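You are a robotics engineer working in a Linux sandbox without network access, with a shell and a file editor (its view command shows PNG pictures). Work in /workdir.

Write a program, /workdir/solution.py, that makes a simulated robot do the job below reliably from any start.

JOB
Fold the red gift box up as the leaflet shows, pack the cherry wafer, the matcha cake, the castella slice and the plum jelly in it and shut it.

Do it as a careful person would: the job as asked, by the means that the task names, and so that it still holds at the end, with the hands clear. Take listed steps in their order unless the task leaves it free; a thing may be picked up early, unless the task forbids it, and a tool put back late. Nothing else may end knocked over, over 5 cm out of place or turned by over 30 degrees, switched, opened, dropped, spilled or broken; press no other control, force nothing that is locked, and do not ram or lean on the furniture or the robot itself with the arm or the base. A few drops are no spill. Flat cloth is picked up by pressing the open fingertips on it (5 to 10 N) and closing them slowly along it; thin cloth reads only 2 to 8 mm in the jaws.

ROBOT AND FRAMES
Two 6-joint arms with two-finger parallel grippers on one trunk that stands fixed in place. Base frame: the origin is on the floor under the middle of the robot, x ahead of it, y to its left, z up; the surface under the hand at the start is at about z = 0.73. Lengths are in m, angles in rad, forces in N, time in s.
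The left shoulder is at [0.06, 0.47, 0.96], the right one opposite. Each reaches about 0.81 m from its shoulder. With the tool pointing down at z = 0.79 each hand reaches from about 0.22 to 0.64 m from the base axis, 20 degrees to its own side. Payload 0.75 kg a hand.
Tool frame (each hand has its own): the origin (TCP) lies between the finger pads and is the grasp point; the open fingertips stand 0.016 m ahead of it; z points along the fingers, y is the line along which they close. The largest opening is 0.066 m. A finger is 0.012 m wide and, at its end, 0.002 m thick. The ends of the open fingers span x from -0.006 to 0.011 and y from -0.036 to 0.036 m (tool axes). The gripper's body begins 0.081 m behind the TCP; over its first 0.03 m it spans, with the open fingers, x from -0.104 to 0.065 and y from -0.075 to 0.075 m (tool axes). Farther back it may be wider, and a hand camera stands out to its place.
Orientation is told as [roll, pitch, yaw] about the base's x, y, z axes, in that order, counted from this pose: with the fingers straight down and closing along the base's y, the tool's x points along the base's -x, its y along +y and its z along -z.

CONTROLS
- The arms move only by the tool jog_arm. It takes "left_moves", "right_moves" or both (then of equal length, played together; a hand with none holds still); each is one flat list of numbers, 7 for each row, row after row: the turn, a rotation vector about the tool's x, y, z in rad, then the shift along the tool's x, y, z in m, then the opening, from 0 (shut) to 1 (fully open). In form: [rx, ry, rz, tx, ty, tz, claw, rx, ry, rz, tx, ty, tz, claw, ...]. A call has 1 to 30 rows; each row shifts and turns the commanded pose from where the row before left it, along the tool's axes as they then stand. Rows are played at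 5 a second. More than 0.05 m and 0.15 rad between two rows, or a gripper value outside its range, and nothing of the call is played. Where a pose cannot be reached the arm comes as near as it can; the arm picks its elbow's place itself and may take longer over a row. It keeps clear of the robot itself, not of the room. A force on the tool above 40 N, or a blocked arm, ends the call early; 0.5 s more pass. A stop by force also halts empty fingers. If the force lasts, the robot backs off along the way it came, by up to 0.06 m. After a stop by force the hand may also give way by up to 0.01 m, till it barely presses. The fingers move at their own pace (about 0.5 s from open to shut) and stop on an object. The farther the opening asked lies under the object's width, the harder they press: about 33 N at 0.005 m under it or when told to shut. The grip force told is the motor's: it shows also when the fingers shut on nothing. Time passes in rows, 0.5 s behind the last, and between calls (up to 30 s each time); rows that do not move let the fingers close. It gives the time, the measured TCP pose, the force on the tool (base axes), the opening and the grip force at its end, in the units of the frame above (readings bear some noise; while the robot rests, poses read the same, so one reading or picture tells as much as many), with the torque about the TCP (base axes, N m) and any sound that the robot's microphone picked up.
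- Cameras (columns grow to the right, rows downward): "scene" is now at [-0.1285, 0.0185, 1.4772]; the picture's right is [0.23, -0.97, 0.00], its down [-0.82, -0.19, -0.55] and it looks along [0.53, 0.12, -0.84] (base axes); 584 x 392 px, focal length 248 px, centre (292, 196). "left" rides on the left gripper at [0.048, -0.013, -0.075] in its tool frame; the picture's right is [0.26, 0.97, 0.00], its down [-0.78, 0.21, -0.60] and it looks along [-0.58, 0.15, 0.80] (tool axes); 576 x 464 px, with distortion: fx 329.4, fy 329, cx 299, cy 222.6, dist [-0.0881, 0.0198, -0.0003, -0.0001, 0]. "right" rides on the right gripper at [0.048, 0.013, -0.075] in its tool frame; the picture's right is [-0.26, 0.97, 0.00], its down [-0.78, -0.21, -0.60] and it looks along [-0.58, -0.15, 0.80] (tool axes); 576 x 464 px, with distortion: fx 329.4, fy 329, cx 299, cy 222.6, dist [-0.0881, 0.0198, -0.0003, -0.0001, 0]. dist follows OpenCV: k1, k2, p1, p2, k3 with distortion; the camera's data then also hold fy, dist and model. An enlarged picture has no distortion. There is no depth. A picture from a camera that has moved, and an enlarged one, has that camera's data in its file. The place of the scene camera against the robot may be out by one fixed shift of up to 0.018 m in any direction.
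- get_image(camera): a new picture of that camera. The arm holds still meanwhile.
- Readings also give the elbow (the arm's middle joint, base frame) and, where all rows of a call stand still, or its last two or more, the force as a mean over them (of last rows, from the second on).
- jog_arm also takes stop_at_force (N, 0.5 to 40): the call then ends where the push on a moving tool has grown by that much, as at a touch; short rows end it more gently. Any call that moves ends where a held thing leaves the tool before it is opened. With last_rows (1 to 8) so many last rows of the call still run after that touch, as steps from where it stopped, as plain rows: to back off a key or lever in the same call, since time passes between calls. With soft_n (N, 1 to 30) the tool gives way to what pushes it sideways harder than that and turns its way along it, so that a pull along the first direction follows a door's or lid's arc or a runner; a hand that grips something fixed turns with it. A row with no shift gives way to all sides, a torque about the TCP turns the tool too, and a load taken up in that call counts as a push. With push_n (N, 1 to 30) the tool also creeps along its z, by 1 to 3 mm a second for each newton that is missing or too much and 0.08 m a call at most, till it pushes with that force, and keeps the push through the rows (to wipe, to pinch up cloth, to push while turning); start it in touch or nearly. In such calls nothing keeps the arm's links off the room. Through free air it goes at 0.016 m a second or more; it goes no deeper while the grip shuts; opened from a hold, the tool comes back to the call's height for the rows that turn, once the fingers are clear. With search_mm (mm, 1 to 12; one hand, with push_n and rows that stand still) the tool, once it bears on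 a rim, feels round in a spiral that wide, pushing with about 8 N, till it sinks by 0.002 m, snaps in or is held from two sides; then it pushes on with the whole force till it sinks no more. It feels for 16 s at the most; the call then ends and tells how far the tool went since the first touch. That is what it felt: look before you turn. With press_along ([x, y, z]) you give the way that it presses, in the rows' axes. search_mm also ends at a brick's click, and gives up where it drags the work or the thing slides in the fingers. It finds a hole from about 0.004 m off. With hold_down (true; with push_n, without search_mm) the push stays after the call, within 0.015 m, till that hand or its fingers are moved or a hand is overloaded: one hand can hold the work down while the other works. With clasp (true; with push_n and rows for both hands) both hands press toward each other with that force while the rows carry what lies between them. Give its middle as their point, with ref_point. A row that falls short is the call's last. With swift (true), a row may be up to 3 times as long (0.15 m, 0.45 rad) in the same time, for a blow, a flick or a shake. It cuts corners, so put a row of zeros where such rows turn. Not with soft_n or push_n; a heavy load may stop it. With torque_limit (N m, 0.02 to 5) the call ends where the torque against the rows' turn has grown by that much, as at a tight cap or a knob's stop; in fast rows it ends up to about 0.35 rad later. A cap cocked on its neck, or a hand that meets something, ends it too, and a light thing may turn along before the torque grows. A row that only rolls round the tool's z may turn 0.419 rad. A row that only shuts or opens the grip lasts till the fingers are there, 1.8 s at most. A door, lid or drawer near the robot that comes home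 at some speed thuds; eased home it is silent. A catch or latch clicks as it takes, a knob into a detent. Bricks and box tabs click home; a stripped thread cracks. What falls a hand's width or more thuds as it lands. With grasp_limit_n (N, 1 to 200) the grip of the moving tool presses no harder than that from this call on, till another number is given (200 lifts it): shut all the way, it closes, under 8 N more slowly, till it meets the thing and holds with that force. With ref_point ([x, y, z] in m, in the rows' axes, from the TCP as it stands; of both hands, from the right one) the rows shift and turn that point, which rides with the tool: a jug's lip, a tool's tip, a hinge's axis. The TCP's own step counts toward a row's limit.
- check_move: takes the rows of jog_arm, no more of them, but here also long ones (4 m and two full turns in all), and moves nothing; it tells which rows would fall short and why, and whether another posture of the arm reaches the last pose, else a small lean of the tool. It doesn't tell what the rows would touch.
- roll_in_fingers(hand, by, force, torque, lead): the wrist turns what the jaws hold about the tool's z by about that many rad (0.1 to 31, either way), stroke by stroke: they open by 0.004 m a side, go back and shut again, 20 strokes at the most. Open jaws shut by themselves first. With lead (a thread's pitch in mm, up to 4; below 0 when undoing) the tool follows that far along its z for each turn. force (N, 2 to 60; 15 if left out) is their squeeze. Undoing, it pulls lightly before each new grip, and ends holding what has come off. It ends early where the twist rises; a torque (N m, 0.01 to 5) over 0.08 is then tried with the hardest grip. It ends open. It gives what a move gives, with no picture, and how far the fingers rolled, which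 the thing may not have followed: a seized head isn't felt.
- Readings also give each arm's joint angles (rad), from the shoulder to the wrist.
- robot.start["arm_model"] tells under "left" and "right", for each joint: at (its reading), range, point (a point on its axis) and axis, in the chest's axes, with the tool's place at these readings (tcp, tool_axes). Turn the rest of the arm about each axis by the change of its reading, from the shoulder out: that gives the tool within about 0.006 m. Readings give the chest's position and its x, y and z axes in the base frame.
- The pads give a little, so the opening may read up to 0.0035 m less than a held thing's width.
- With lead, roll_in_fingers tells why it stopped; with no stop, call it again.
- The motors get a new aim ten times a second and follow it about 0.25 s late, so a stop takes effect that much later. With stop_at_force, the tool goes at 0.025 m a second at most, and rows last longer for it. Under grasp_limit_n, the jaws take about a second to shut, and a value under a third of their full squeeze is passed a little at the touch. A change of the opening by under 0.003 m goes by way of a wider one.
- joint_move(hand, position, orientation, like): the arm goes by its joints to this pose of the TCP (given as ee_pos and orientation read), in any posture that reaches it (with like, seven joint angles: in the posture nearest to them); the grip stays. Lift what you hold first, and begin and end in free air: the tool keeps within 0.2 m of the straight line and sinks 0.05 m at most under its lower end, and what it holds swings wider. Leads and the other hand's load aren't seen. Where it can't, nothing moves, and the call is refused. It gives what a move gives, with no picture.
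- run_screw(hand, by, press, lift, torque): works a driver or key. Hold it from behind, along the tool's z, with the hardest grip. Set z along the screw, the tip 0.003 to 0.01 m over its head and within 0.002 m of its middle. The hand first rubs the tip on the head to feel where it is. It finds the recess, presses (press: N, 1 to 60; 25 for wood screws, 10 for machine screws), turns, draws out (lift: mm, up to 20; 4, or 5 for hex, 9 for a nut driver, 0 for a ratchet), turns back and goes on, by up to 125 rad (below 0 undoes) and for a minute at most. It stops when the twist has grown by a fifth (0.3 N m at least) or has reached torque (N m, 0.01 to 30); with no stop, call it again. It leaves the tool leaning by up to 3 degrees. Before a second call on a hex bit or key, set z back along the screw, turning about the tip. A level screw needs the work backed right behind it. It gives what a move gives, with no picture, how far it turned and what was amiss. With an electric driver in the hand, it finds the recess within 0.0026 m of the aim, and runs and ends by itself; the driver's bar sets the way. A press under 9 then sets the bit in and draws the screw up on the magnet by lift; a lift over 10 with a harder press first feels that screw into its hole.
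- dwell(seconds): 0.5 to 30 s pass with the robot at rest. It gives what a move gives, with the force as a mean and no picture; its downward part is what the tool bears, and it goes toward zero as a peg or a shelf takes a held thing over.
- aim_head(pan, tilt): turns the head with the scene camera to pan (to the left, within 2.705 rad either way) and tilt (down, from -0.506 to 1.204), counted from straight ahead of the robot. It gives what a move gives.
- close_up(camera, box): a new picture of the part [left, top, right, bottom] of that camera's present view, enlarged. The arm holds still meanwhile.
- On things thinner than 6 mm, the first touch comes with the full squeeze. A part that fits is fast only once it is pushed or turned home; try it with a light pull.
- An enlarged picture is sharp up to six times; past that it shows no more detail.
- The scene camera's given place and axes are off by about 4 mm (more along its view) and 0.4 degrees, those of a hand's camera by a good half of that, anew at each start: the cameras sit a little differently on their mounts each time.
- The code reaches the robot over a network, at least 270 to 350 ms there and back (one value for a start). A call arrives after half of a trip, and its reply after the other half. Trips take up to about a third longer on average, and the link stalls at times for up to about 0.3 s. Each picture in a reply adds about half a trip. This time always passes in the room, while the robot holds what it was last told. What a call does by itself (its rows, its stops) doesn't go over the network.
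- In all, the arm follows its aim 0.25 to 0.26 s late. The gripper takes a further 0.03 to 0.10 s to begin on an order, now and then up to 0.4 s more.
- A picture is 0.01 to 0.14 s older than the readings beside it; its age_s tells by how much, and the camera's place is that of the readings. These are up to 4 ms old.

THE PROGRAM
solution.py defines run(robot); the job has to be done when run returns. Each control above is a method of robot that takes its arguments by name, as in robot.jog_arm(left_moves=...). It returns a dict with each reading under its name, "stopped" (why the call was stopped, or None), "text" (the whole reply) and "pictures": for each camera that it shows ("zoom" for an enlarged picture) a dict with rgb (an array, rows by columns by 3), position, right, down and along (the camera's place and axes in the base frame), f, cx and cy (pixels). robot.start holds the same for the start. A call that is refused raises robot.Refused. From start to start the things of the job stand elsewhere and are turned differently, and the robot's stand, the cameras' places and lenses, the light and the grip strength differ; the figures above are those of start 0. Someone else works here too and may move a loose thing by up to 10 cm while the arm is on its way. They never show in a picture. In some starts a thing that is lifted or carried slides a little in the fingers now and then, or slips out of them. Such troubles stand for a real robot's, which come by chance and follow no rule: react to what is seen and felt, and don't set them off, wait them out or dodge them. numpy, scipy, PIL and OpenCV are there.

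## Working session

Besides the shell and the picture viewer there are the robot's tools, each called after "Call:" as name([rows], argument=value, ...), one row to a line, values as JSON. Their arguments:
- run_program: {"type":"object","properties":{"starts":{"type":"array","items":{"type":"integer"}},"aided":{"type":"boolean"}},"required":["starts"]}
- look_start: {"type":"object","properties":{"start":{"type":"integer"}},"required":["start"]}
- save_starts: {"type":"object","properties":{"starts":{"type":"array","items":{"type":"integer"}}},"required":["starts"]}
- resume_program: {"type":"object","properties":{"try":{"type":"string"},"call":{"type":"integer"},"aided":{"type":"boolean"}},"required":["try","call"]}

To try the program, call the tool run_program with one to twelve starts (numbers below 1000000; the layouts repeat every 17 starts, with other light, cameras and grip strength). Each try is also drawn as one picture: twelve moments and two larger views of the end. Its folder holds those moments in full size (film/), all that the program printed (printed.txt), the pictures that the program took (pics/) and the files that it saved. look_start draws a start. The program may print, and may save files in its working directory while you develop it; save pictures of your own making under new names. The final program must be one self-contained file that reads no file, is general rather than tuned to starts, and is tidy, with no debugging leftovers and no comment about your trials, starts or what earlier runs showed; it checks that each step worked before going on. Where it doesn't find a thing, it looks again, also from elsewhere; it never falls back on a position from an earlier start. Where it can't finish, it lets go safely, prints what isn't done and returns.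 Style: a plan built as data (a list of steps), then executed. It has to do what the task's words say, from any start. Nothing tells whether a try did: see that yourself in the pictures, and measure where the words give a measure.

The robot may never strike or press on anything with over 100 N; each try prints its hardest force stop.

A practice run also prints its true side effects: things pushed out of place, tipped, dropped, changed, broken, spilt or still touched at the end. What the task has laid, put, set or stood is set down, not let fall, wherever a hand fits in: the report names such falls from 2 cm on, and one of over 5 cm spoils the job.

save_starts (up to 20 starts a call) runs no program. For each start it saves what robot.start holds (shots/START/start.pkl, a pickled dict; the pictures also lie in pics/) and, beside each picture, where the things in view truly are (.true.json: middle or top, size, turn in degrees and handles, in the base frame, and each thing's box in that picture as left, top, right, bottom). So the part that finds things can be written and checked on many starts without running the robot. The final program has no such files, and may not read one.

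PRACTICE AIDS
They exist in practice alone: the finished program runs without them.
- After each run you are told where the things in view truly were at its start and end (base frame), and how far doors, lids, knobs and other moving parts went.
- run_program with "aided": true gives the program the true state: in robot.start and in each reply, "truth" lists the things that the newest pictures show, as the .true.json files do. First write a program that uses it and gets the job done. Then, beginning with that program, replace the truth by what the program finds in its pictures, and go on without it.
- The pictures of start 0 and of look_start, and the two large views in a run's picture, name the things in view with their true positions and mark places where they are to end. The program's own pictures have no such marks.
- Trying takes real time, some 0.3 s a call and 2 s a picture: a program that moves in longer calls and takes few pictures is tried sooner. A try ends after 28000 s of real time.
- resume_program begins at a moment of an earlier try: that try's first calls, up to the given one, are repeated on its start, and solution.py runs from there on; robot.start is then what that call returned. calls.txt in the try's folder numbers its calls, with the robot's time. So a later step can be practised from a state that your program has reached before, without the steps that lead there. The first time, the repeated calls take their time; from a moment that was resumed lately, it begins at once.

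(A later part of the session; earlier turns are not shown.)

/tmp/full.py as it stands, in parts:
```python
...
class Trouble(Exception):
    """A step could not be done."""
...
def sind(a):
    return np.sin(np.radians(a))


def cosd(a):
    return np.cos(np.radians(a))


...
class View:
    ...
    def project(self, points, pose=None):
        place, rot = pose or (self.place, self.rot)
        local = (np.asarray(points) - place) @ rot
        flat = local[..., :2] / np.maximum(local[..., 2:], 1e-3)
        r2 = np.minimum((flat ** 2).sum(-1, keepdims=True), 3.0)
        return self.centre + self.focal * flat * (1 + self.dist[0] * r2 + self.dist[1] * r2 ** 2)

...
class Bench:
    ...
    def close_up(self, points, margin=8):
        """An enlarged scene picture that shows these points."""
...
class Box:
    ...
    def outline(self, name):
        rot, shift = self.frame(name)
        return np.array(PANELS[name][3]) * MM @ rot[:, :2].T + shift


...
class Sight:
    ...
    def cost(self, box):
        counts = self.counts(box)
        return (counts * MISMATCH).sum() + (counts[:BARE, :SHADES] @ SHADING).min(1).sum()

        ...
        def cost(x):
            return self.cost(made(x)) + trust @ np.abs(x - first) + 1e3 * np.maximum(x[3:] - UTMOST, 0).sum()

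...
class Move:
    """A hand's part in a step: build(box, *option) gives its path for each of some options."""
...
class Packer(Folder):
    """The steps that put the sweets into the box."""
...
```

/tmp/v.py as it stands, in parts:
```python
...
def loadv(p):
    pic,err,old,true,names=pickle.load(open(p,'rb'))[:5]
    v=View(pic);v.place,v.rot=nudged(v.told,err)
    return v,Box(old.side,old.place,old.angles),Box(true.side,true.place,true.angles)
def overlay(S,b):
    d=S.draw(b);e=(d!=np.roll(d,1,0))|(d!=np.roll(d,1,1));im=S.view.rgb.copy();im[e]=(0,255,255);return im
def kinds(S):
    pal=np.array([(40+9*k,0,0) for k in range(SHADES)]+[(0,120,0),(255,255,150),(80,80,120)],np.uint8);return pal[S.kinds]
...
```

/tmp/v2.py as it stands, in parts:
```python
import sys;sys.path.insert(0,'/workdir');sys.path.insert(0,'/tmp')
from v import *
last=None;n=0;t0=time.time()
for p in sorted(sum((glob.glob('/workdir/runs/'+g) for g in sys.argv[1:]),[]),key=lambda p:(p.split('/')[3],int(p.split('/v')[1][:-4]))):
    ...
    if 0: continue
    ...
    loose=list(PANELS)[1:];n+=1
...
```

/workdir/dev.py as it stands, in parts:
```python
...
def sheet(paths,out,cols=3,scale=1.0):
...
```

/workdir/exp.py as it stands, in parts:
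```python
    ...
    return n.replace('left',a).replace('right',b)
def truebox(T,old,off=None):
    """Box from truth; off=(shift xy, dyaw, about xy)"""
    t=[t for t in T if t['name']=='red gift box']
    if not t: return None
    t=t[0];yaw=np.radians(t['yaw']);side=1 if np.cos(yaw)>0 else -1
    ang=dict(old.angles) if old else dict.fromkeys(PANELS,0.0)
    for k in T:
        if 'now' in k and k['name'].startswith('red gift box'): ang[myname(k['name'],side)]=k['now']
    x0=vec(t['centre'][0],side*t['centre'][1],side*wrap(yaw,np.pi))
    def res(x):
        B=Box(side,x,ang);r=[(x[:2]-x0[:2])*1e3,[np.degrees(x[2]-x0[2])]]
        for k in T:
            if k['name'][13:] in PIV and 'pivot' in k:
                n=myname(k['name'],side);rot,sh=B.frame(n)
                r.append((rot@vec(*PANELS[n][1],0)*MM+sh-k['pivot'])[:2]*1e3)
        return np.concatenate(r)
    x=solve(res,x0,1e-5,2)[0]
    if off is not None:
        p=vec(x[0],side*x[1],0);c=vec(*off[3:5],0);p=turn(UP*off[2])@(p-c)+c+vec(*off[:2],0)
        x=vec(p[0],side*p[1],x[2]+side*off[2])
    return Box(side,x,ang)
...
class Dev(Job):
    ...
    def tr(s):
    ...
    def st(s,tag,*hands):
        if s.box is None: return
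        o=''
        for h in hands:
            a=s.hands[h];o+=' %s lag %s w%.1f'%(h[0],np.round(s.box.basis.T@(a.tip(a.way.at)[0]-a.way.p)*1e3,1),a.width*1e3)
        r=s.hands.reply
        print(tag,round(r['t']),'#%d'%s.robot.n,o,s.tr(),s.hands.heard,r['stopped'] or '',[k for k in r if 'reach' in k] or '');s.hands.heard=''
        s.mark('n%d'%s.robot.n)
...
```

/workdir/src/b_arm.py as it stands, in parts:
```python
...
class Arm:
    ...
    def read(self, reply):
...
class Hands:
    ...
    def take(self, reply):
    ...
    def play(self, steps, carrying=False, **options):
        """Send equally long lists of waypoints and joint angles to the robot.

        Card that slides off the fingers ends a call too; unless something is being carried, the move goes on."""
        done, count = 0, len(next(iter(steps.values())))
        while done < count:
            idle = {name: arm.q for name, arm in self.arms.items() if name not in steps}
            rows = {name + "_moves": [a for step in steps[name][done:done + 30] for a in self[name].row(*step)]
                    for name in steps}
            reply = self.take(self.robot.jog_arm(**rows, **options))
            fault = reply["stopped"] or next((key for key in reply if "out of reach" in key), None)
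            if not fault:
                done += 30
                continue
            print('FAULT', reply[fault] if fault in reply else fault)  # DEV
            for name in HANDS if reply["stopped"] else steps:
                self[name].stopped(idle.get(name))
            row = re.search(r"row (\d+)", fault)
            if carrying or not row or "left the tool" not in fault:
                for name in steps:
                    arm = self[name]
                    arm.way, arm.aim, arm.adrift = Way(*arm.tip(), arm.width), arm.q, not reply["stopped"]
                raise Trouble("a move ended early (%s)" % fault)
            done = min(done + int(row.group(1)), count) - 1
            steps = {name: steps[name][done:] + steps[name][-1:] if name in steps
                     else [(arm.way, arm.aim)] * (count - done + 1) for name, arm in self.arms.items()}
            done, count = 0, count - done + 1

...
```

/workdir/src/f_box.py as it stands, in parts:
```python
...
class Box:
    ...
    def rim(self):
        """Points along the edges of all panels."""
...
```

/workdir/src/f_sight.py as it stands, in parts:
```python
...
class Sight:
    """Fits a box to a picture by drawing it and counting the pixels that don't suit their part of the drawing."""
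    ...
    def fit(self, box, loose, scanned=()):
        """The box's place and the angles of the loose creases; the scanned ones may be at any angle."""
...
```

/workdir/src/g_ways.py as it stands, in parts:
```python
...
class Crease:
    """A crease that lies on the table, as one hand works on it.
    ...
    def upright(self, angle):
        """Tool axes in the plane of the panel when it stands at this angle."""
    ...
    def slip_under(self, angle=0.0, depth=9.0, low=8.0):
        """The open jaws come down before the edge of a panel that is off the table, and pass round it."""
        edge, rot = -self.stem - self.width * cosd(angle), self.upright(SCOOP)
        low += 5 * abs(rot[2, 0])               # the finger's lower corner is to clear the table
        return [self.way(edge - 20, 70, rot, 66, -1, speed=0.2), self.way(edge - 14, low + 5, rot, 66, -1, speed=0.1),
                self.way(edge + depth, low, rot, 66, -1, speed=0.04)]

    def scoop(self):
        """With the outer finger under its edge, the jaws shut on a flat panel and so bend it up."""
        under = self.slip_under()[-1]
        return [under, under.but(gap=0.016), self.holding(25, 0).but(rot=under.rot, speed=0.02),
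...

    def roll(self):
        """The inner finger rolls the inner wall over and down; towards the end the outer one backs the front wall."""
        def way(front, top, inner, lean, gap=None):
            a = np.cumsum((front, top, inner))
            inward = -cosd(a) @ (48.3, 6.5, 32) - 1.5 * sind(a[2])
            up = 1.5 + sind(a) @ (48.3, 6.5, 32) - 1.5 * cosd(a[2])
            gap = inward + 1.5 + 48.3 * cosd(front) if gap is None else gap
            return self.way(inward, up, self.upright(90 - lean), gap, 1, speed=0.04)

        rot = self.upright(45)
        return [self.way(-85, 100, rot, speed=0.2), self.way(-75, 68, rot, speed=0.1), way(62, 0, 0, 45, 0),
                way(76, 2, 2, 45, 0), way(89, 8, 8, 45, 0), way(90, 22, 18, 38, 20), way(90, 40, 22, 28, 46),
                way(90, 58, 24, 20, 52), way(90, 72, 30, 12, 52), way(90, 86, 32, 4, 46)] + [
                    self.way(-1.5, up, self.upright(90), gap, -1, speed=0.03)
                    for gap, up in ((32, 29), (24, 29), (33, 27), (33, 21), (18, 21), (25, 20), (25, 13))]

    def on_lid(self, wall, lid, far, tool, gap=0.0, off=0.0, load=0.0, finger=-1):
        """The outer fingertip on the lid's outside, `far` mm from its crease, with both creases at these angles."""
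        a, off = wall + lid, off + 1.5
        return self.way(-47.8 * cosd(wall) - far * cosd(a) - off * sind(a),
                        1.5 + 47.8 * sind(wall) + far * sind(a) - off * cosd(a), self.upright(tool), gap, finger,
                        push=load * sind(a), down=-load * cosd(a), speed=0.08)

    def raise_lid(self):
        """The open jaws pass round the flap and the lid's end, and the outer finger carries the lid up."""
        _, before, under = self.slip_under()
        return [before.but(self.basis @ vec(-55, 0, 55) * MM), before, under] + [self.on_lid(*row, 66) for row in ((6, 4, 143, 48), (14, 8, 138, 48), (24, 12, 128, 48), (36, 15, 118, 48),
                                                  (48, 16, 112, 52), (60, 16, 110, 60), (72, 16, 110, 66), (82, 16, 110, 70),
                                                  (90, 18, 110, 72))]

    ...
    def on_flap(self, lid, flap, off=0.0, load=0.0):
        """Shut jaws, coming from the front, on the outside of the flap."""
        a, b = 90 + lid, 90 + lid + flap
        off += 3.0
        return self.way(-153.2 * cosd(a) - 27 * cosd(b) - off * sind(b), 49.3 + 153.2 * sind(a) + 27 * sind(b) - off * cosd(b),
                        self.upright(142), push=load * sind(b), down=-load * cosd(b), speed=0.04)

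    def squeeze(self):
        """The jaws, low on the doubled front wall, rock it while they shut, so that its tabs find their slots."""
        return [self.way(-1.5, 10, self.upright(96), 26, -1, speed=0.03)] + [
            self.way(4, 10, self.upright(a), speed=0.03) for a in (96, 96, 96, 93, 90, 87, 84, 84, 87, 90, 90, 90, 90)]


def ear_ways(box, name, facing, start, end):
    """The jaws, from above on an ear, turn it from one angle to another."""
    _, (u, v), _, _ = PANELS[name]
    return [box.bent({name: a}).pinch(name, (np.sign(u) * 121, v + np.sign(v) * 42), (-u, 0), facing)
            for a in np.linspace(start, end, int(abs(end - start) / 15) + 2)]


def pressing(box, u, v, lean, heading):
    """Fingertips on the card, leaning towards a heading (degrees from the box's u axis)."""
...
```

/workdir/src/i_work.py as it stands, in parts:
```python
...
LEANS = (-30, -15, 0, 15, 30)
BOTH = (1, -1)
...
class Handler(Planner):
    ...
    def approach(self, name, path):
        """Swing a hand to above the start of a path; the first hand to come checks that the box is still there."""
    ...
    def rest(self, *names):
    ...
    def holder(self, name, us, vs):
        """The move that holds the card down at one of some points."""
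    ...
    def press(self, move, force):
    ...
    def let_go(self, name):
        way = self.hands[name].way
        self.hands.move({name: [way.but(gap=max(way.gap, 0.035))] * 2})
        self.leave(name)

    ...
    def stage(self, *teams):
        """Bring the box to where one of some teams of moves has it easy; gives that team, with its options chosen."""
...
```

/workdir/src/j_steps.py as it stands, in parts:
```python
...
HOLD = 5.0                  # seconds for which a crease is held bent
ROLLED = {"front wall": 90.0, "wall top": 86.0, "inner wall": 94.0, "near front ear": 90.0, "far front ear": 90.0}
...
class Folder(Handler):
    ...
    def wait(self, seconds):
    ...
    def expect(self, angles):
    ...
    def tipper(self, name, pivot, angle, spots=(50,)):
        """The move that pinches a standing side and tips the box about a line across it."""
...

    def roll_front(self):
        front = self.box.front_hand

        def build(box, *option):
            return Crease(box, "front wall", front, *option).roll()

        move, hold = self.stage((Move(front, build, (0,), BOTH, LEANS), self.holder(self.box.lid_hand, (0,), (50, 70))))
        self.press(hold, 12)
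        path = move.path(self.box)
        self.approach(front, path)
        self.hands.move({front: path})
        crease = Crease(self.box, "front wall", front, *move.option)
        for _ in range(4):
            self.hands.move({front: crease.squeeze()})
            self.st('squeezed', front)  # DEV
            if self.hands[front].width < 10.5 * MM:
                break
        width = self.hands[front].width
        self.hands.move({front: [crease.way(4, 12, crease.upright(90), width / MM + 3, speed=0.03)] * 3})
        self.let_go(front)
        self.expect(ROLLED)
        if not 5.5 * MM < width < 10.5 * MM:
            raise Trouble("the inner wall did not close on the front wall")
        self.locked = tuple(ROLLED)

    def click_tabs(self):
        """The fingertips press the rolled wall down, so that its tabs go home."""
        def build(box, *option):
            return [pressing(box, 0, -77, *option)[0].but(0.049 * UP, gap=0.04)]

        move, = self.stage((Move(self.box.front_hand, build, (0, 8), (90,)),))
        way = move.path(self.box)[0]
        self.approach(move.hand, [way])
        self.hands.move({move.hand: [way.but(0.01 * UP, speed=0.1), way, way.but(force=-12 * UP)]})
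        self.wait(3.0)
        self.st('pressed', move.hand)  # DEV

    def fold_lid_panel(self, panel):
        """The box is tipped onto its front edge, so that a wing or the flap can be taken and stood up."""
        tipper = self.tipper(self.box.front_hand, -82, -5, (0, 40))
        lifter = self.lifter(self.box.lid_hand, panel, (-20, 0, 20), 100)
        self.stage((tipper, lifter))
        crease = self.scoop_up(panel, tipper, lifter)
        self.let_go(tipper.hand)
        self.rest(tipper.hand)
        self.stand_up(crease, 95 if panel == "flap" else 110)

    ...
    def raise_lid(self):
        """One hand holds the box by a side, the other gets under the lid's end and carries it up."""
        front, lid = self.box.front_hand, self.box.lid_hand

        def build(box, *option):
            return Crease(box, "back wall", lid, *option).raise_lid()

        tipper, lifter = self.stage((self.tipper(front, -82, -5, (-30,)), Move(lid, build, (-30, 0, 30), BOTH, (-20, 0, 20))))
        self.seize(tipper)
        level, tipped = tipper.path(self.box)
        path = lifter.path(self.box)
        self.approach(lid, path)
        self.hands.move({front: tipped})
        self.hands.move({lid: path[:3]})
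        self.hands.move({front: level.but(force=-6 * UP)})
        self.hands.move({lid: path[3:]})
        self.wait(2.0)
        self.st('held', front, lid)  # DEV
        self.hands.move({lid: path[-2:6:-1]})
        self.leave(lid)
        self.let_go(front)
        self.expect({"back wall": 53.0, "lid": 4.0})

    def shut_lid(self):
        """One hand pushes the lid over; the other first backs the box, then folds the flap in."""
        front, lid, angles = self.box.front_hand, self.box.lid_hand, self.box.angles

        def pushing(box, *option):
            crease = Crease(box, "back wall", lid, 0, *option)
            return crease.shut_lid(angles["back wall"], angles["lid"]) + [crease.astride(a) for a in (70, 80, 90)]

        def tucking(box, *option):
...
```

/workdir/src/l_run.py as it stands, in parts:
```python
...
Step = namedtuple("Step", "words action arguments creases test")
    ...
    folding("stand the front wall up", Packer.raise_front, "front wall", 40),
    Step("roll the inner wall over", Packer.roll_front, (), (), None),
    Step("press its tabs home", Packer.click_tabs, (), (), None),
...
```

```bash
cd /workdir; sed -n '128,260p' runs/071_start0/printed.txt | sed 's/box \[[^]]*\] -*[0-9]* tilt [0-9]*;*//; s/wall top [0-9.]*;*//; s/inner wall [0-9.]*;*//; s/front wall [0-9.]*;*//; s/fw 4.+4. wt 36+50 iw 66+28//' | grep -v '^LOC' | cut -c1-150
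```

```text
== stand the near wing up 1025 #397        
  place 39.4 -> 0.2 [  0.44   -0.    -10.001]
  slide ('far side', -40, -1, -30, 'right') 0.0
  staged 0.1 [('near side', 0, -1, -15), (20, -1, -20)]
tipped 1078 #415  r lag [2.5 0.3 0.9] w1.6  Lfront ear 86.1; Lback ear 85.6;    Rfront ear 86.9   
scoop 1085 #418  l lag [-1.7  1.4 -0.5] w7.6  Llid wing 22; Lfront ear 86.1; Lback ear 85.6;    back wall 1.9   
free 1113 #427  l lag [ 1.2 -1.4 -1.5] w34.8  Llid wing 62.3; Lback ear 85.6   
== crease the near wing 1118 #434   Llid wing 62.3;    Lfront ear 86   
  place 10.8 -> 1.6 [  0.38   -0.1   -15.001]
  slide ('near side', 40, -1, 15, 'left') 0.0
  place 0.8 -> 0.5 [  0.34   -0.06  -30.002]
  staged 0.8 [('left', 20, -1, 30), (0, 145, 36, 30)]
short 4.2 1179 #453  l lag [-3.7  0.3  3.3] w38.8  Llid wing 163.7; Lfront ear 86   
short 3.9 1182 #455  l lag [-3.5  0.3  3.3] w38.8  Llid wing 163.7; Lfront ear 86   
short 2.9 1185 #457  l lag [-3.2  0.8  2.9] w38.5  Llid wing 164.7; Lfront ear 86   
short 2.5 1189 #459  l lag [-3.1  0.9  2.7] w38.5  Llid wing 165; Lfront ear 86   
short 2.1 1192 #461  l lag [-2.9  1.   2.6] w38.2  Llid wing 165.2; Lfront ear 86   
short 1.7 1196 #463  l lag [-2.5  1.3  2.5] w38.1  Llid wing 165.8; Lfront ear 86   
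over 1200 #464  l lag [-2.3  1.4  2.5] w38.1  Llid wing 165.9; Lfront ear 86   
free 1203 #465  l lag [0.4 0.2 1.4] w39.7  Llid wing 99.7; Lfront ear 86   
== stand the far wing up 1220 #476      Rfront ear 86.9; Lfront ear 86   
  place 57.7 -> 0.3 [ 0.38  -0.    20.001]
  slide ('near side', -40, 1, -15, 'right') 0.0
  staged 0.0 [('near side', 0, 1, 0), (20, -1, 0)]
tipped 1266 #490  r lag [ 3.7 -2.7  1.3] w1.6  Lfront ear 85.9;    Rback ear 85.9   
scoop 1273 #493  l lag [ 0.2 -1.   0.8] w1.9  Rlid wing 44.5; Lfront ear 86.2;      
free 1299 #501  l lag [ 1.9  0.6 -0.3] w35.0  Rlid wing 63; Rback ear 85.9   
== crease the far wing 1303 #504   Rlid wing 63;  Lfront ear 86.1;    
  place 1.4 -> 0.7 [ 0.4   -0.    15.001]
  slide ('near side', 40, -1, 0, 'left') 0.0
  staged 0.6 [('left', 20, 1, 0), (-43.5, 145, 36, 30)]
short 8.1 1348 #519  l lag [ 3.  -1.6  3.2] w40.1  Rlid wing 155; Lback ear 90.7; Llid wing 99.3   
short 4.2 1351 #521  l lag [ 2.  -1.6  1.5] w40.5  Rlid wing 159.5; Lback ear 90.7; Llid wing 99.3   
short 2.0 1354 #523  l lag [ 1.2 -1.1  0.7] w40.1  Rlid wing 162; Lback ear 90.5; Llid wing 99.3   
short 1.6 1358 #525  l lag [ 1.  -1.   0.5] w39.7  Rlid wing 162.2; Lback ear 90.5; Llid wing 99.3   
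over 1362 #526  l lag [ 0.9 -1.   0.5] w39.7  Rlid wing 162.2; Lback ear 90.5; Llid wing 99.3   
free 1365 #527  l lag [ 1.2 -0.4 -0.1] w40.0  Lback ear 90.4; Llid wing 99.3   
== stand the flap up 1380 #533   Rlid wing 97.3; Llid wing 97.9;  Lfront ear 86;    
  place 1.1 -> 0.3 [  0.34    0.02  -25.002]
  slide ('near side', 40, -1, 0, 'left') 0.0
  staged 0.0 [('far side', 0, 1, 15), (0, 1, 0)]
tipped 1425 #551  r lag [ 1.4  1.4 -1.5] w1.7  Rfront ear 86.4;    Rlid wing 97.3   
scoop 1431 #554  l lag [-0.1 -2.9  0.4] w3.5  lid flap 37.7; Rfront ear 86.5; lid 1.8; Rlid wing 97.3; Llid wing 97.9;      
free 1454 #562  l lag [ 1.   0.5 -0.9] w34.5  lid flap 47.8; Rlid wing 97.3; Llid wing 97.9; back wall 2; Lback ear 85.9   
== pack the cherry wafer 1457 #569   Llid wing 97.9; lid flap 47.8; Lback ear 85.9; Rlid wing 97.3; back wall 2;     
  staged 0.0 [(0, 0)]
  sweet cherry wafer (90, 180, 0) 0.3 0.79 0.93 [-2. -1.  0.] -4
grip 1480 #579  l lag [-1.4 -2.4 -1. ] w51.3  Llid wing 97.9; lid flap 47.8; Lback ear 85.9; Rlid wing 97.3; back wall 2; Rback ear 85.8   
leg 1484 #580  l lag [-0.5 -2.9 -0.6] w51.3  Lback ear 85.9; back wall 2; Rback ear 85.8; Lfront ear 85.8;    Llid wing 97.9   
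leg 1486 #581  l lag [-1.5 -1.5  1.3] w51.3  Lback ear 85.9; back wall 2; Rback ear 85.8; Lfront ear 85.8;      
  packed? cherry wafer 0.81 [0. 1. 1.]
== pack the matcha cake 1495 #590   Llid wing 97.9; lid flap 47.8; Lback ear 85.9; back wall 2;     
  staged 0.0 [(180, -20)]
  sweet matcha cake (0, 180, 0) 0.2 0.74 0.91 [-2.  2.  0.] 5
grip 1516 #598  r lag [ 0.  -0.2 -0.8] w39.3  Llid wing 97.9; lid flap 47.8;  Lback ear 85.9;     
leg 1521 #599  r lag [ 1.7 -1.5 -1.2] w39.3   Lfront ear 85.8;   Lback ear 85.9; Rback ear 85.8; back wall 1.9   
leg 1523 #600  r lag [ 2.8 -2.4  0.7] w39.3  Lfront ear 85.8;    Lback ear 85.9; back wall 1.9; Rback ear 85.8   
  packed? matcha cake 0.63 [8. 5. 1.]
== pack the castella slice 1531 #609   Llid wing 97.9; lid flap 47.8; Lback ear 85.9; back wall 1.8;     
  staged 0.0 [(0, -20)]
  sweet castella slice (0, 180, 0) 0.1 0.83 0.94 [-2. -1.  0.] -2
grip 1554 #619  l lag [-2.1 -1.4 -0.5] w37.1  lid flap 47.8; Llid wing 97.9; back wall 1.8; Lback ear 85.9; Rback ear 85.8   
FAULT stopped in row 12 (left hand): the held thing left the tool; the commanded pose is now the measured one
  packed? castella slice 0.02 [ 60. -20.   1.]
Could not yet pack the castella slice: a move ended early (stopped in row 12 (left hand): the held thing left the tool; the commanded pose is now the 
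== pack the castella slice 1568 #631   Llid wing 97.9; lid flap 46.1; Lback ear 85.9; Rlid wing 97.2;     
  staged 0.0 [(0, -20)]
  sweet castella slice (0, 180, 0) 0.1 0.74 0.58 [-12.   5.   0.] 1
  packed? castella slice 0.02 [ 60. -19.   1.]
Could not yet pack the castella slice: the castella slice is not where it was.
== pack the castella slice 1592 #649   Llid wing 97.9; lid flap 46.1; Lback ear 85.9; Rlid wing 97.2;     
  staged 0.0 [(0, -20)]
  sweet castella slice (0, 180, 0) 0.1 0.74 0.58 [-9.  5.  0.] 1
  packed? castella slice 0.02 [ 59. -19.   1.]
Could not yet pack the castella slice: the castella slice is not where it was.
== pack the castella slice 1616 #667   Llid wing 97.9; lid flap 46.1; Lback ear 85.9; Rlid wing 97.2;     
  staged 0.0 [(0, -20)]
  sweet castella slice (0, 180, 0) 0.1 0.74 0.58 [-9.  5.  0.] 1
  packed? castella slice 0.02 [ 59. -17.   1.]
Could not yet pack the castella slice: the castella slice is not where it was.
GAVE UP pack the castella slice the castella slice is not where it was
```

```bash
cd /workdir; ls runs/071_start0 | grep -v pkl; sed -n '617,634p' runs/071_start0/calls.txt | tr '\n' ';'; ls runs/071_start0/pics | awk -F_ '$1>=615 && $1<=645' | grep png | tr '\n' ' '
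```

```text
calls.txt
film
film.png
pics
printed.txt
solution.py
617 1548.0 s get_image;618 1550.5 s jog_arm;619 1554.4 s jog_arm;620 1557.8 s jog_arm;621 1561.0 s jog_arm;622 1564.1 s jog_arm;623 1565.4 s jog_arm;624 1567.7 s jog_arm;625 1568.1 s get_image;626 1568.6 s close_up;627 1569.7 s get_image;628 1570.3 s close_up;629 1573.3 s get_image;630 1574.0 s close_up;631 1576.6 s close_up;632 1577.4 s get_image;633 1577.9 s close_up;634 1578.7 s close_up;615_zoom.png 617_zoom.png 619_left.png 626_scene.png 627_zoom.png 628_scene.png 629_zoom.png 630_scene.png 631_zoom.png 632_zoom.png 633_scene.png 634_zoom.png 636_zoom.png 638_right.png 645_scene.png 
```

```bash
cd /workdir/runs/071_start0/pics; ls | grep -E '^6(4|5)[0-9].*png' | tr '\n' ' '; python3 /workdir/dev.py 2 0.9 619_left.png 634_zoom.png $(ls | grep -E '^64[0-9]_left.png' | head -1) 631_zoom.png
```

```text
645_scene.png 646_zoom.png 647_scene.png 648_zoom.png 649_scene.png 650_zoom.png 651_zoom.png 652_scene.png 653_zoom.png 654_zoom.png 655_zoom.png 657_zoom.png 659_left.png 
```

View /workdir/pics/s.png

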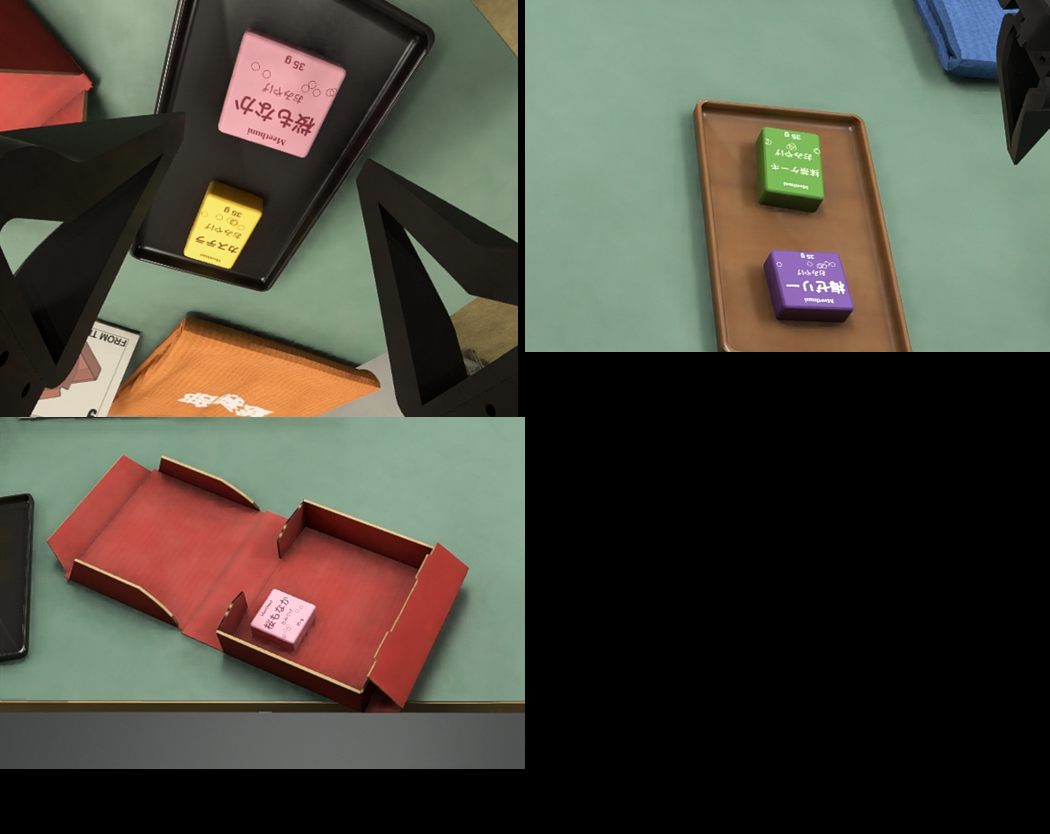

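```bash
cd /workdir/runs/071_start0/pics; ls | grep png | awk -F_ '$1>=656' | tr '\n' ' '; L=$(ls | grep -E '_left.png' | tail -1); python3 /workdir/dev.py 2 0.9 659_left.png $L
```

```text
657_zoom.png 659_left.png 667_scene.png 668_zoom.png 669_scene.png 670_zoom.png 671_scene.png 672_zoom.png 673_zoom.png 674_scene.png 675_zoom.png 676_zoom.png 677_zoom.png 679_zoom.png 681_left.png 685_scene.png 686_zoom.png 687_scene.png 688_zoom.png 689_scene.png 690_zoom.png 691_zoom.png 692_scene.png 693_zoom.png 694_zoom.png 695_zoom.png 697_zoom.png 699_left.png 703_scene.png 704_zoom.png 705_scene.png 706_zoom.png 707_scene.png 708_zoom.png 709_zoom.png 710_scene.png 711_zoom.png 712_zoom.png 713_zoom.png 715_zoom.png 717_left.png 721_scene.png 722_zoom.png 723_scene.png 724_zoom.png 725_scene.png 726_zoom.png 727_zoom.png 
```

View /workdir/pics/s.png

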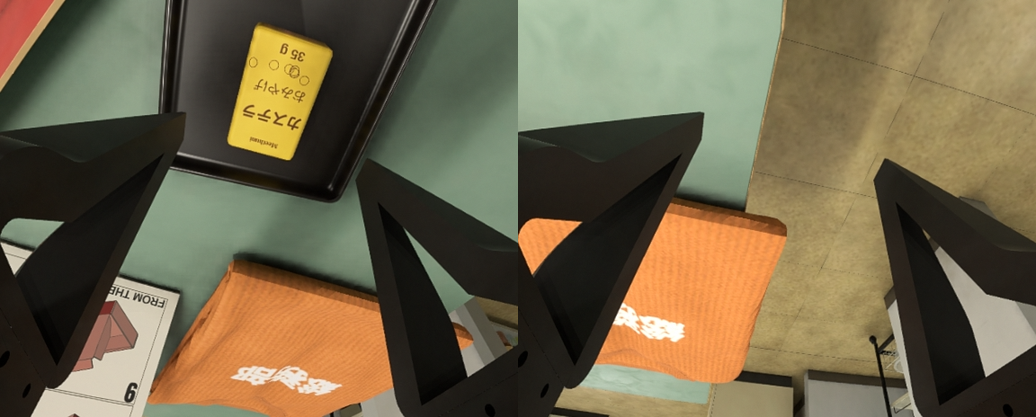

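```bash
cd /workdir/runs/071_start0/pics; python3 /workdir/dev.py 2 0.9 721_scene.png 726_zoom.png 711_zoom.png 712_zoom.png
```

```text
(no output)
```

View /workdir/pics/s.png

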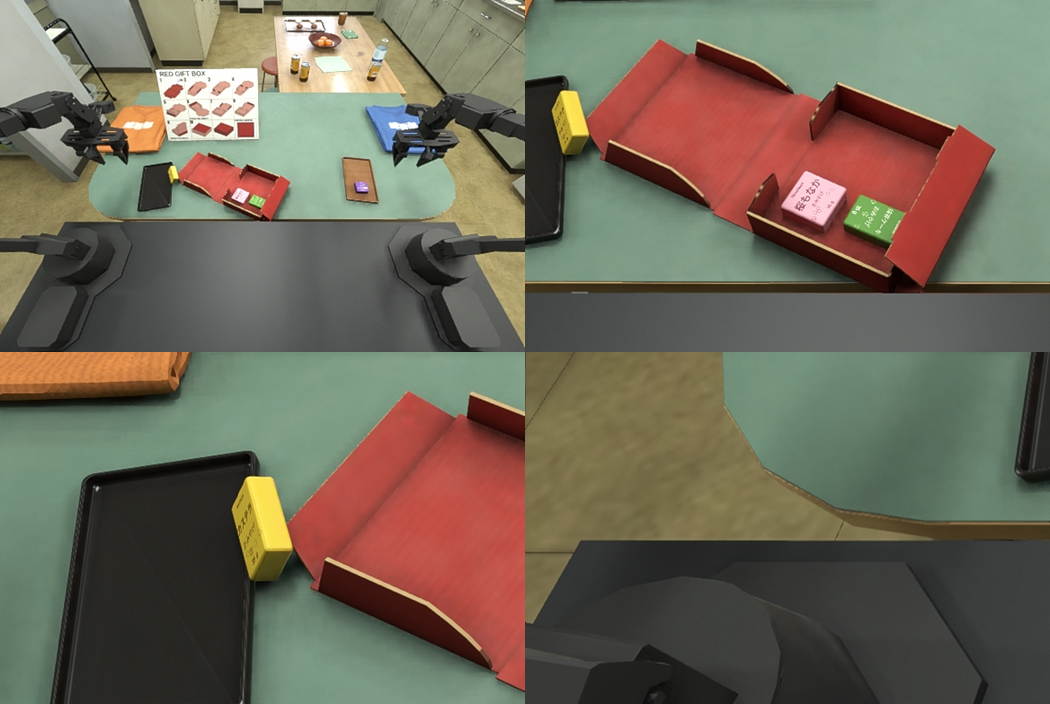

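```bash
cd /workdir; python3 - <<'E'
s=open('src/g_ways.py').read()
old=s[s.index("    def roll(self):"):s.index("    def on_lid(")]
new='''    def roll(self, bent):
        """The inner finger rolls the inner wall over; towards the end the outer one backs the front wall.

        If the inner wall is bent already, the outer finger brings the front wall up instead."""
        def way(front, top, inner, lean, gap):
            a = np.cumsum((front, top, inner))
            inward = -cosd(a) @ (48.3, 6.5, 32) - 1.5 * sind(a[2])
            up = 1.5 + sind(a) @ (48.3, 6.5, 32) - 1.5 * cosd(a[2])
            return self.way(inward, up, self.upright(90 - lean), gap, 1, speed=0.04)

        def backing(inward, up, lean, gap, speed=0.03):
            return self.way(inward, up, self.upright(90 - lean), gap, -1, speed=speed)

        if bent:
            ways = [backing(-65, 70, 40, 66, 0.2), backing(-45, 25, 40, 66, 0.1)] + [
                backing(*row) for row in ((-22, 27, 40, 66), (-4, 35, 35, 60), (-1.5, 34, 20, 52), (-1.5, 32, 8, 46))]
        else:
            ways = [backing(-85, 100, 45, 0, 0.2), backing(-75, 68, 45, 0, 0.1)] + [way(*row) for row in (
                (62, 0, 0, 45, 0), (76, 2, 2, 45, 0), (89, 8, 8, 45, 0), (90, 22, 18, 38, 20), (90, 40, 22, 28, 46),
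                (90, 58, 24, 20, 52), (90, 72, 30, 12, 52), (90, 86, 32, 4, 46))]
        return ways + [backing(-1.5, 29, 0, 32), backing(-1.5, 29, 0, 24)]

    def work_down(self):
        """The jaws open and shut on their way down the doubled front wall."""
        return [self.way(-1.5, up, self.upright(90), gap, -1, speed=0.03)
                for gap, up in ((33, 27), (33, 21), (18, 21), (25, 20), (25, 13))]

    def squeeze(self):
        """The jaws, low on the doubled front wall, rock it while they shut, so that its tabs pass over the floor."""
        return [self.way(-1.5, 10, self.upright(96), 26, -1, speed=0.03)] + [
            self.way(4, 10, self.upright(a), speed=0.03) for a in (96, 96, 96, 93, 90, 87, 84, 84, 87, 90, 90, 90, 90)]

    def rub_down(self):
        """Lightly shut jaws rub to and fro and down on the doubled front wall, so that its tabs sink into the slots."""
        return [self.way(4, up, self.upright(90), along=along, speed=0.02)
                for along, up in [(0, 10)] * 4 + [(3, 9), (-3, 8), (3, 7), (-3, 6), (0, 5), (0, 5)]]

'''
s=s.replace(old,new)
old=s[s.index("    def squeeze(self):\n        \"\"\"The jaws, low on the doubled front wall, rock it while they shut, so that its tabs find"):s.index("def ear_ways")]
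s=s.replace(old,"\n")
old=s[s.index("        return [before.but(self.basis @ vec(-55"):s.index("    def shut_lid")]
s=s.replace(old,'''        rows = ((6, 4, 143, 48), (14, 8, 138, 48), (24, 12, 128, 48), (36, 15, 118, 48), (48, 16, 112, 52),
                (60, 16, 110, 60), (72, 16, 110, 66), (82, 16, 110, 70), (90, 18, 110, 72))
        return [before.but(self.basis @ vec(-55, 0, 55) * MM), before, under] + [self.on_lid(*row, 66) for row in rows]

''')
s=s.replace('''        return self.way(-153.2 * cosd(a) - 27 * cosd(b) - off * sind(b), 49.3 + 153.2 * sind(a) + 27 * sind(b) - off * cosd(b),
                        self.upright(142), push''','''        return self.way(-153.2 * cosd(a) - 27 * cosd(b) - off * sind(b),
                        49.3 + 153.2 * sind(a) + 27 * sind(b) - off * cosd(b),
                        self.upright(142), push''')
s=s.replace("speed=0.04)\n\n\n\ndef ear_ways","speed=0.04)\n\n\ndef ear_ways")
open('src/g_ways.py','w').write(s)

s=open('src/j_steps.py').read()
old=s[s.index("    def roll_front(self):"):s.index("    def fold_lid_panel")]
new='''    def roll_front(self):
        """One hand pins the floor; the other rolls the inner wall over the ears and sets its tabs in their slots."""
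        front, bent = self.box.front_hand, self.box.angles["wall top"] + self.box.angles["inner wall"] > 45

        def build(box, *option):
            return Crease(box, "front wall", front, *option).roll(bent)

        move, hold = self.stage((Move(front, build, (0,), BOTH, LEANS), self.holder(self.box.lid_hand, (0,), (50, 70))))
        crease, path = Crease(self.box, "front wall", front, *move.option), move.path(self.box)
        self.press(hold, 12)
        self.approach(front, path)
        self.hands.heard = ""
        self.hands.move({front: path})
        self.expect({"wall top": 45.0, "inner wall": 60.0})
        self.wait(HOLD)
        self.st('rolled', front)  # DEV
        self.hands.move({front: crease.work_down()})
        for _ in range(4):
            self.hands.move({front: crease.squeeze()})
            self.st('squeezed', front)  # DEV
            if self.hands[front].width < 10.5 * MM:
                break
        else:
            raise Trouble("the inner wall did not close on the front wall")
        self.hands.move({front: crease.rub_down()}, grasp_limit_n=2)
        self.st('rubbed', front)  # DEV
        self.hands.move({front: [crease.way(4, 10, crease.upright(90), 14)] * 3})
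        self.let_go(front)
        self.rest(*HANDS)
        sight = Sight(self.close_up(self.box.rim(), 14))
        self.box = min((sight.fit(box, ()) for box in (self.box, self.box.bent(ROLLED))), key=sight.cost)
        self.locked = tuple(ROLLED) if self.box.angles["front wall"] > 80 else ()

    def click_tabs(self):
        """The fingertips press the rolled wall down until its tabs click home."""
        def build(box, *option):
            return [pressing(box, 0, -78, *option)[0].but(0.049 * UP, gap=0.04)]

        move, = self.stage((Move(self.box.front_hand, build, (0, 8), (90,)),))
        way = move.path(self.box)[0]
        self.approach(move.hand, [way])
        self.hands.move({move.hand: [way.but(0.01 * UP, speed=0.1), way]})
        for force in (12, 18, 24):
            self.hands.move({move.hand: way.but(force=-force * UP)})
            self.wait(3.0)
            clicked = "click" in self.hands.heard
            self.st('pressed', move.hand)  # DEV
            if clicked:
                break

'''
s=s.replace(old,new)
s=s.replace('''        tipper, lifter = self.stage((self.tipper(front, -82, -5, (-30,)), Move(lid, build, (-30, 0, 30), BOTH, (-20, 0, 20))))
''','''        tipper, lifter = self.stage((self.tipper(front, -82, -5, (-30,)),
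                                     Move(lid, build, (-30, 0, 30), BOTH, (-20, 0, 20))))
''')
open('src/j_steps.py','w').write(s)

s=open('src/i_work.py').read()
s=s.replace("self.hands.move({name: [way.but(gap=max(way.gap, 0.035))] * 2})","self.hands.move({name: [way.but(gap=max(way.gap, 0.035))] * 2}, grasp_limit_n=200)")
open('src/i_work.py','w').write(s)

s=open('src/l_run.py').read()
s=s.replace('''    Step("roll the inner wall over", Packer.roll_front, (), (), None),''','''    Step("roll the inner wall over", Packer.roll_front, (), (), lambda job: bool(job.locked)),''')
open('src/l_run.py','w').write(s)

s=open('exp.py').read()
s=s.replace("s.tr(),s.hands.heard,r['stopped'] or '',[k for k in r if 'reach' in k] or '');s.hands.heard=''","s.tr(),s.hands.heard[s.nh:] if len(s.hands.heard)>=s.nh else s.hands.heard,r['stopped'] or '',[k for k in r if 'reach' in k] or '');s.nh=len(s.hands.heard)")
s=s.replace("    off=None\n","    off=None;nh=0\n")
open('exp.py','w').write(s)
E
grep -n "def fit" -A5 src/f_sight.py | head -8; python3 /tmp/v2.py '071_start0/v*.pkl' '071_start13/v*.pkl' '071_start1/v*.pkl' '071_start3/v*.pkl' 2>&1 | cut -c1-170
```

```text
121:    def fit(self, box, loose, scanned=()):
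122-        """The box's place and the angles of the loose creases; the scanned ones may be at any angle."""
123-        first = np.r_[box.place, [box.angles[name] for name in loose]]
124-        trust = np.array([0.0] * 3 + [1.5 if name in scanned else 5.0 for name in loose])
125-        units = np.r_[MM, MM, 0.006, [2.0] * len(loose)]
126-
071_start0/v91.pkl [0.7 0.3 0.1] mis 0.013 {}
071_start0/v110.pkl [-4.1  1.8 -0.3] mis 0.014 {'fs': '59-10'}
071_start0/v119.pkl [-4.5 -0.8 -0.1] mis 0.021 {'nw': '1+6', 'fs': '59-14'}
071_start0/v271.pkl [-0.7 -0.  -0. ] mis 0.002 {'ffe': '86+18'}
071_start0/v284.pkl [-0.5 -0.3  0.1] mis 0.002 {'fbe': '0-36'}
071_start0/v309.pkl [-0.4 -0.   0.1] mis 0.002 {'fbe': '0-36'}
071_start1/v125.pkl [-0.  -0.8  0.2] mis 0.003 {'ns': '62+41'}
071_start1/v266.pkl [-1.2 -0.1  0. ] mis 0.003 {'fbe': '0-24'}
071_start1/v279.pkl [-0.8 -0.1 -0. ] mis 0.002 {'fbe': '0-23'}
071_start13/v94.pkl [ 0.3 -0.2  0. ] mis 0.002 {'ns': '62-21', 'nbe': '-1+13'}
071_start13/v103.pkl [ 1.5 -0.8  0.1] mis 0.014 {'ns': '60+10'}
071_start13/v122.pkl [ 1.3 -0.7  0. ] mis 0.008 {'fs': '61+4'}
071_start13/v131.pkl [-0.6 -0.3 -0.1] mis 0.019 {}
071_start13/v321.pkl [-0.2  0.  -0. ] mis 0.003 {'ns': '74-14'}
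071_start13/v340.pkl [0.3 0.3 0. ] mis 0.001 {'ns': '75-14'}
071_start3/v133.pkl [ 0.1 -0.6  0.3] mis 0.003 {'ns': '62+9'}
071_start3/v141.pkl [ 1.  -0.4  0.1] mis 0.003 {'ns': '62+11'}
071_start3/v153.pkl [ 1.3 -1.6  0.5] mis 0.003 {'fs': '6-4'}
72 2.247440089782079
```

```bash
cd /workdir; python3 - <<'E'
s=open('src/j_steps.py').read()
s=s.replace('''        self.box = min((sight.fit(box, ()) for box in (self.box, self.box.bent(ROLLED))), key=sight.cost)
        self.locked = tuple(ROLLED) if self.box.angles["front wall"] > 80 else ()
''','''        self.box = min((sight.fit(box, list(ROLLED)) for box in (self.box, self.box.bent(ROLLED))), key=sight.cost)
        if self.box.angles["front wall"] > 78:
            self.expect(ROLLED)
            self.locked = tuple(ROLLED)
''')
open('src/j_steps.py','w').write(s)
s=open('src/b_arm.py').read()
s=s.replace('''            reply = self.take(self.robot.jog_arm(**rows, **options))
''','''            reply, options = self.take(self.robot.jog_arm(**rows, **options)), {}
''')
open('src/b_arm.py','w').write(s)
E
python3 dev.py 1 0.85 /tmp/o_071_start0_v119.png /tmp/o_071_start13_v131.png /tmp/o_071_start1_v125.png /tmp/o_071_start13_v340.png
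```

```text
(no output)
```

View /workdir/pics/s.png

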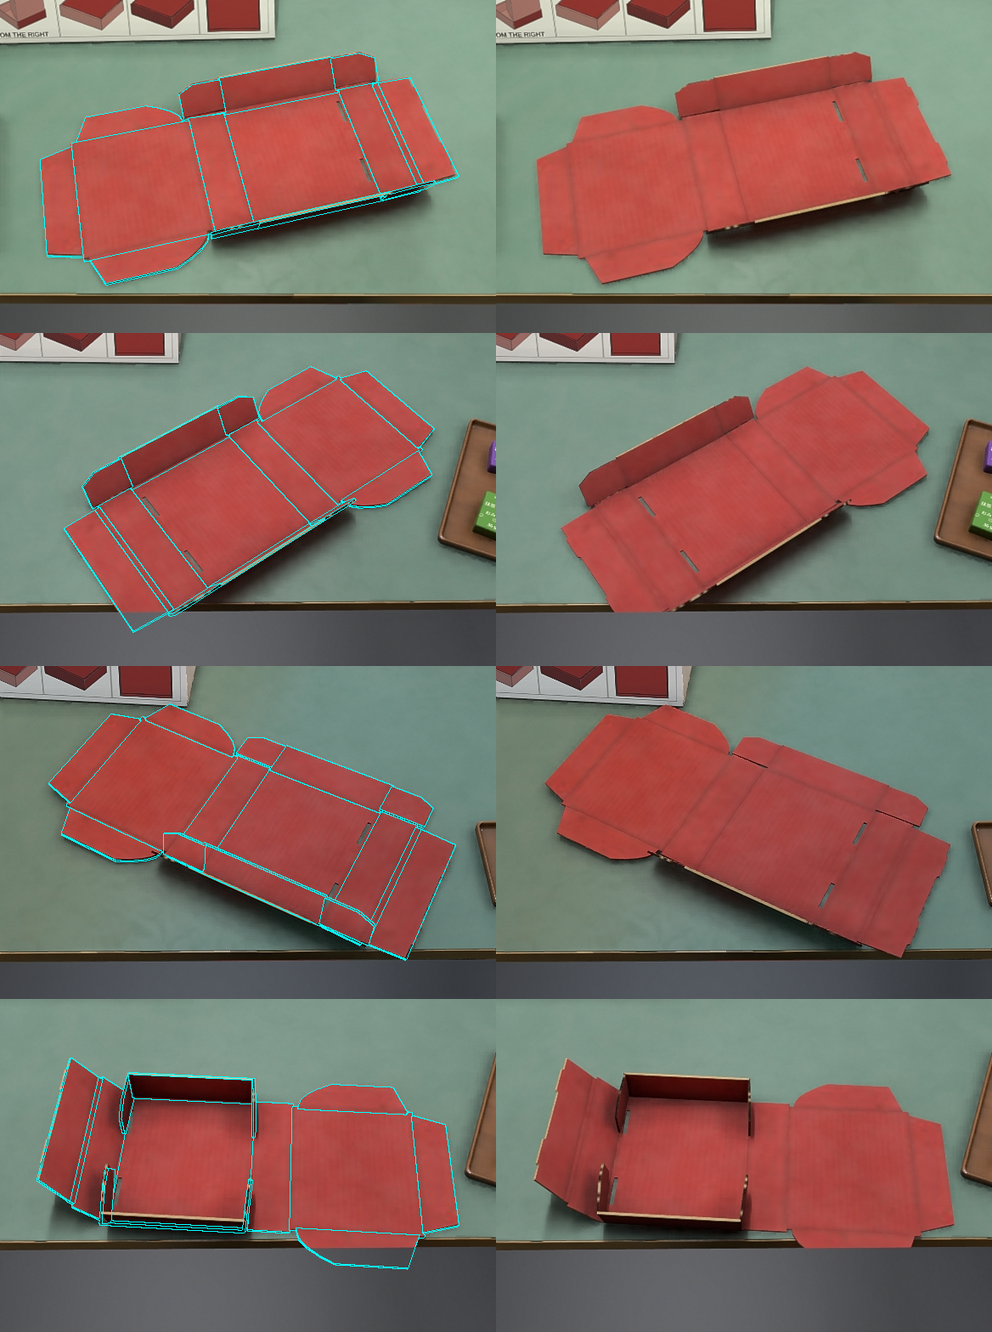

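```bash
cd /workdir; cat > /tmp/c.py <<'E'
import sys;sys.path.insert(0,'/workdir');sys.path.insert(0,'/tmp')
from v import *
ims=[]
for p in ('071_start1/v125','071_start13/v340','071_start0/v119','071_start13/v94'):
    v,old,true=loadv('/workdir/runs/%s.pkl'%p);S=Sight(v)
    c0=S.cost(true);print(p,round(true.angles['near side']),round(c0),[(a,round(S.cost(true.bent({'near side':a}))-c0)) for a in range(44,104,4)])
    pix=v.project(true.outline('near side'));c=pix.mean(0).astype(int);sl=np.s_[max(c[1]-35,0):c[1]+35,c[0]-90:c[0]+90]
    ims+=[cv2.resize(a[sl],None,fx=2.5,fy=2.5,interpolation=0) for a in (v.rgb,kinds(S),overlay(S,true))]
dev.sheet(ims,'/workdir/pics/s.png',3)
E
python3 /tmp/c.py
```

```text
071_start1/v125 62 23735 [(44, 442), (48, 396), (52, 357), (56, 338), (60, 230), (64, 391), (68, 476), (72, 445), (76, 338), (80, 293), (84, 297), (88, 271), (92, 286), (96, 266), (100, 215)]
071_start13/v340 75 31360 [(44, 1074), (48, 921), (52, 854), (56, 806), (60, 745), (64, 861), (68, 550), (72, 43), (76, 227), (80, 587), (84, 840), (88, 1061), (92, 1100), (96, 1077), (100, 1072)]
071_start0/v119 60 27970 [(44, -1133), (48, -684), (52, -196), (56, 212), (60, -6), (64, 506), (68, 423), (72, 372), (76, 344), (80, 268), (84, 210), (88, 146), (92, 105), (96, 65), (100, 69)]
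071_start13/v94 62 24170 [(44, -1038), (48, -868), (52, -409), (56, 25), (60, 159), (64, 336), (68, 448), (72, 429), (76, 331), (80, 317), (84, 367), (88, 372), (92, 448), (96, 473), (100, 501)]
```

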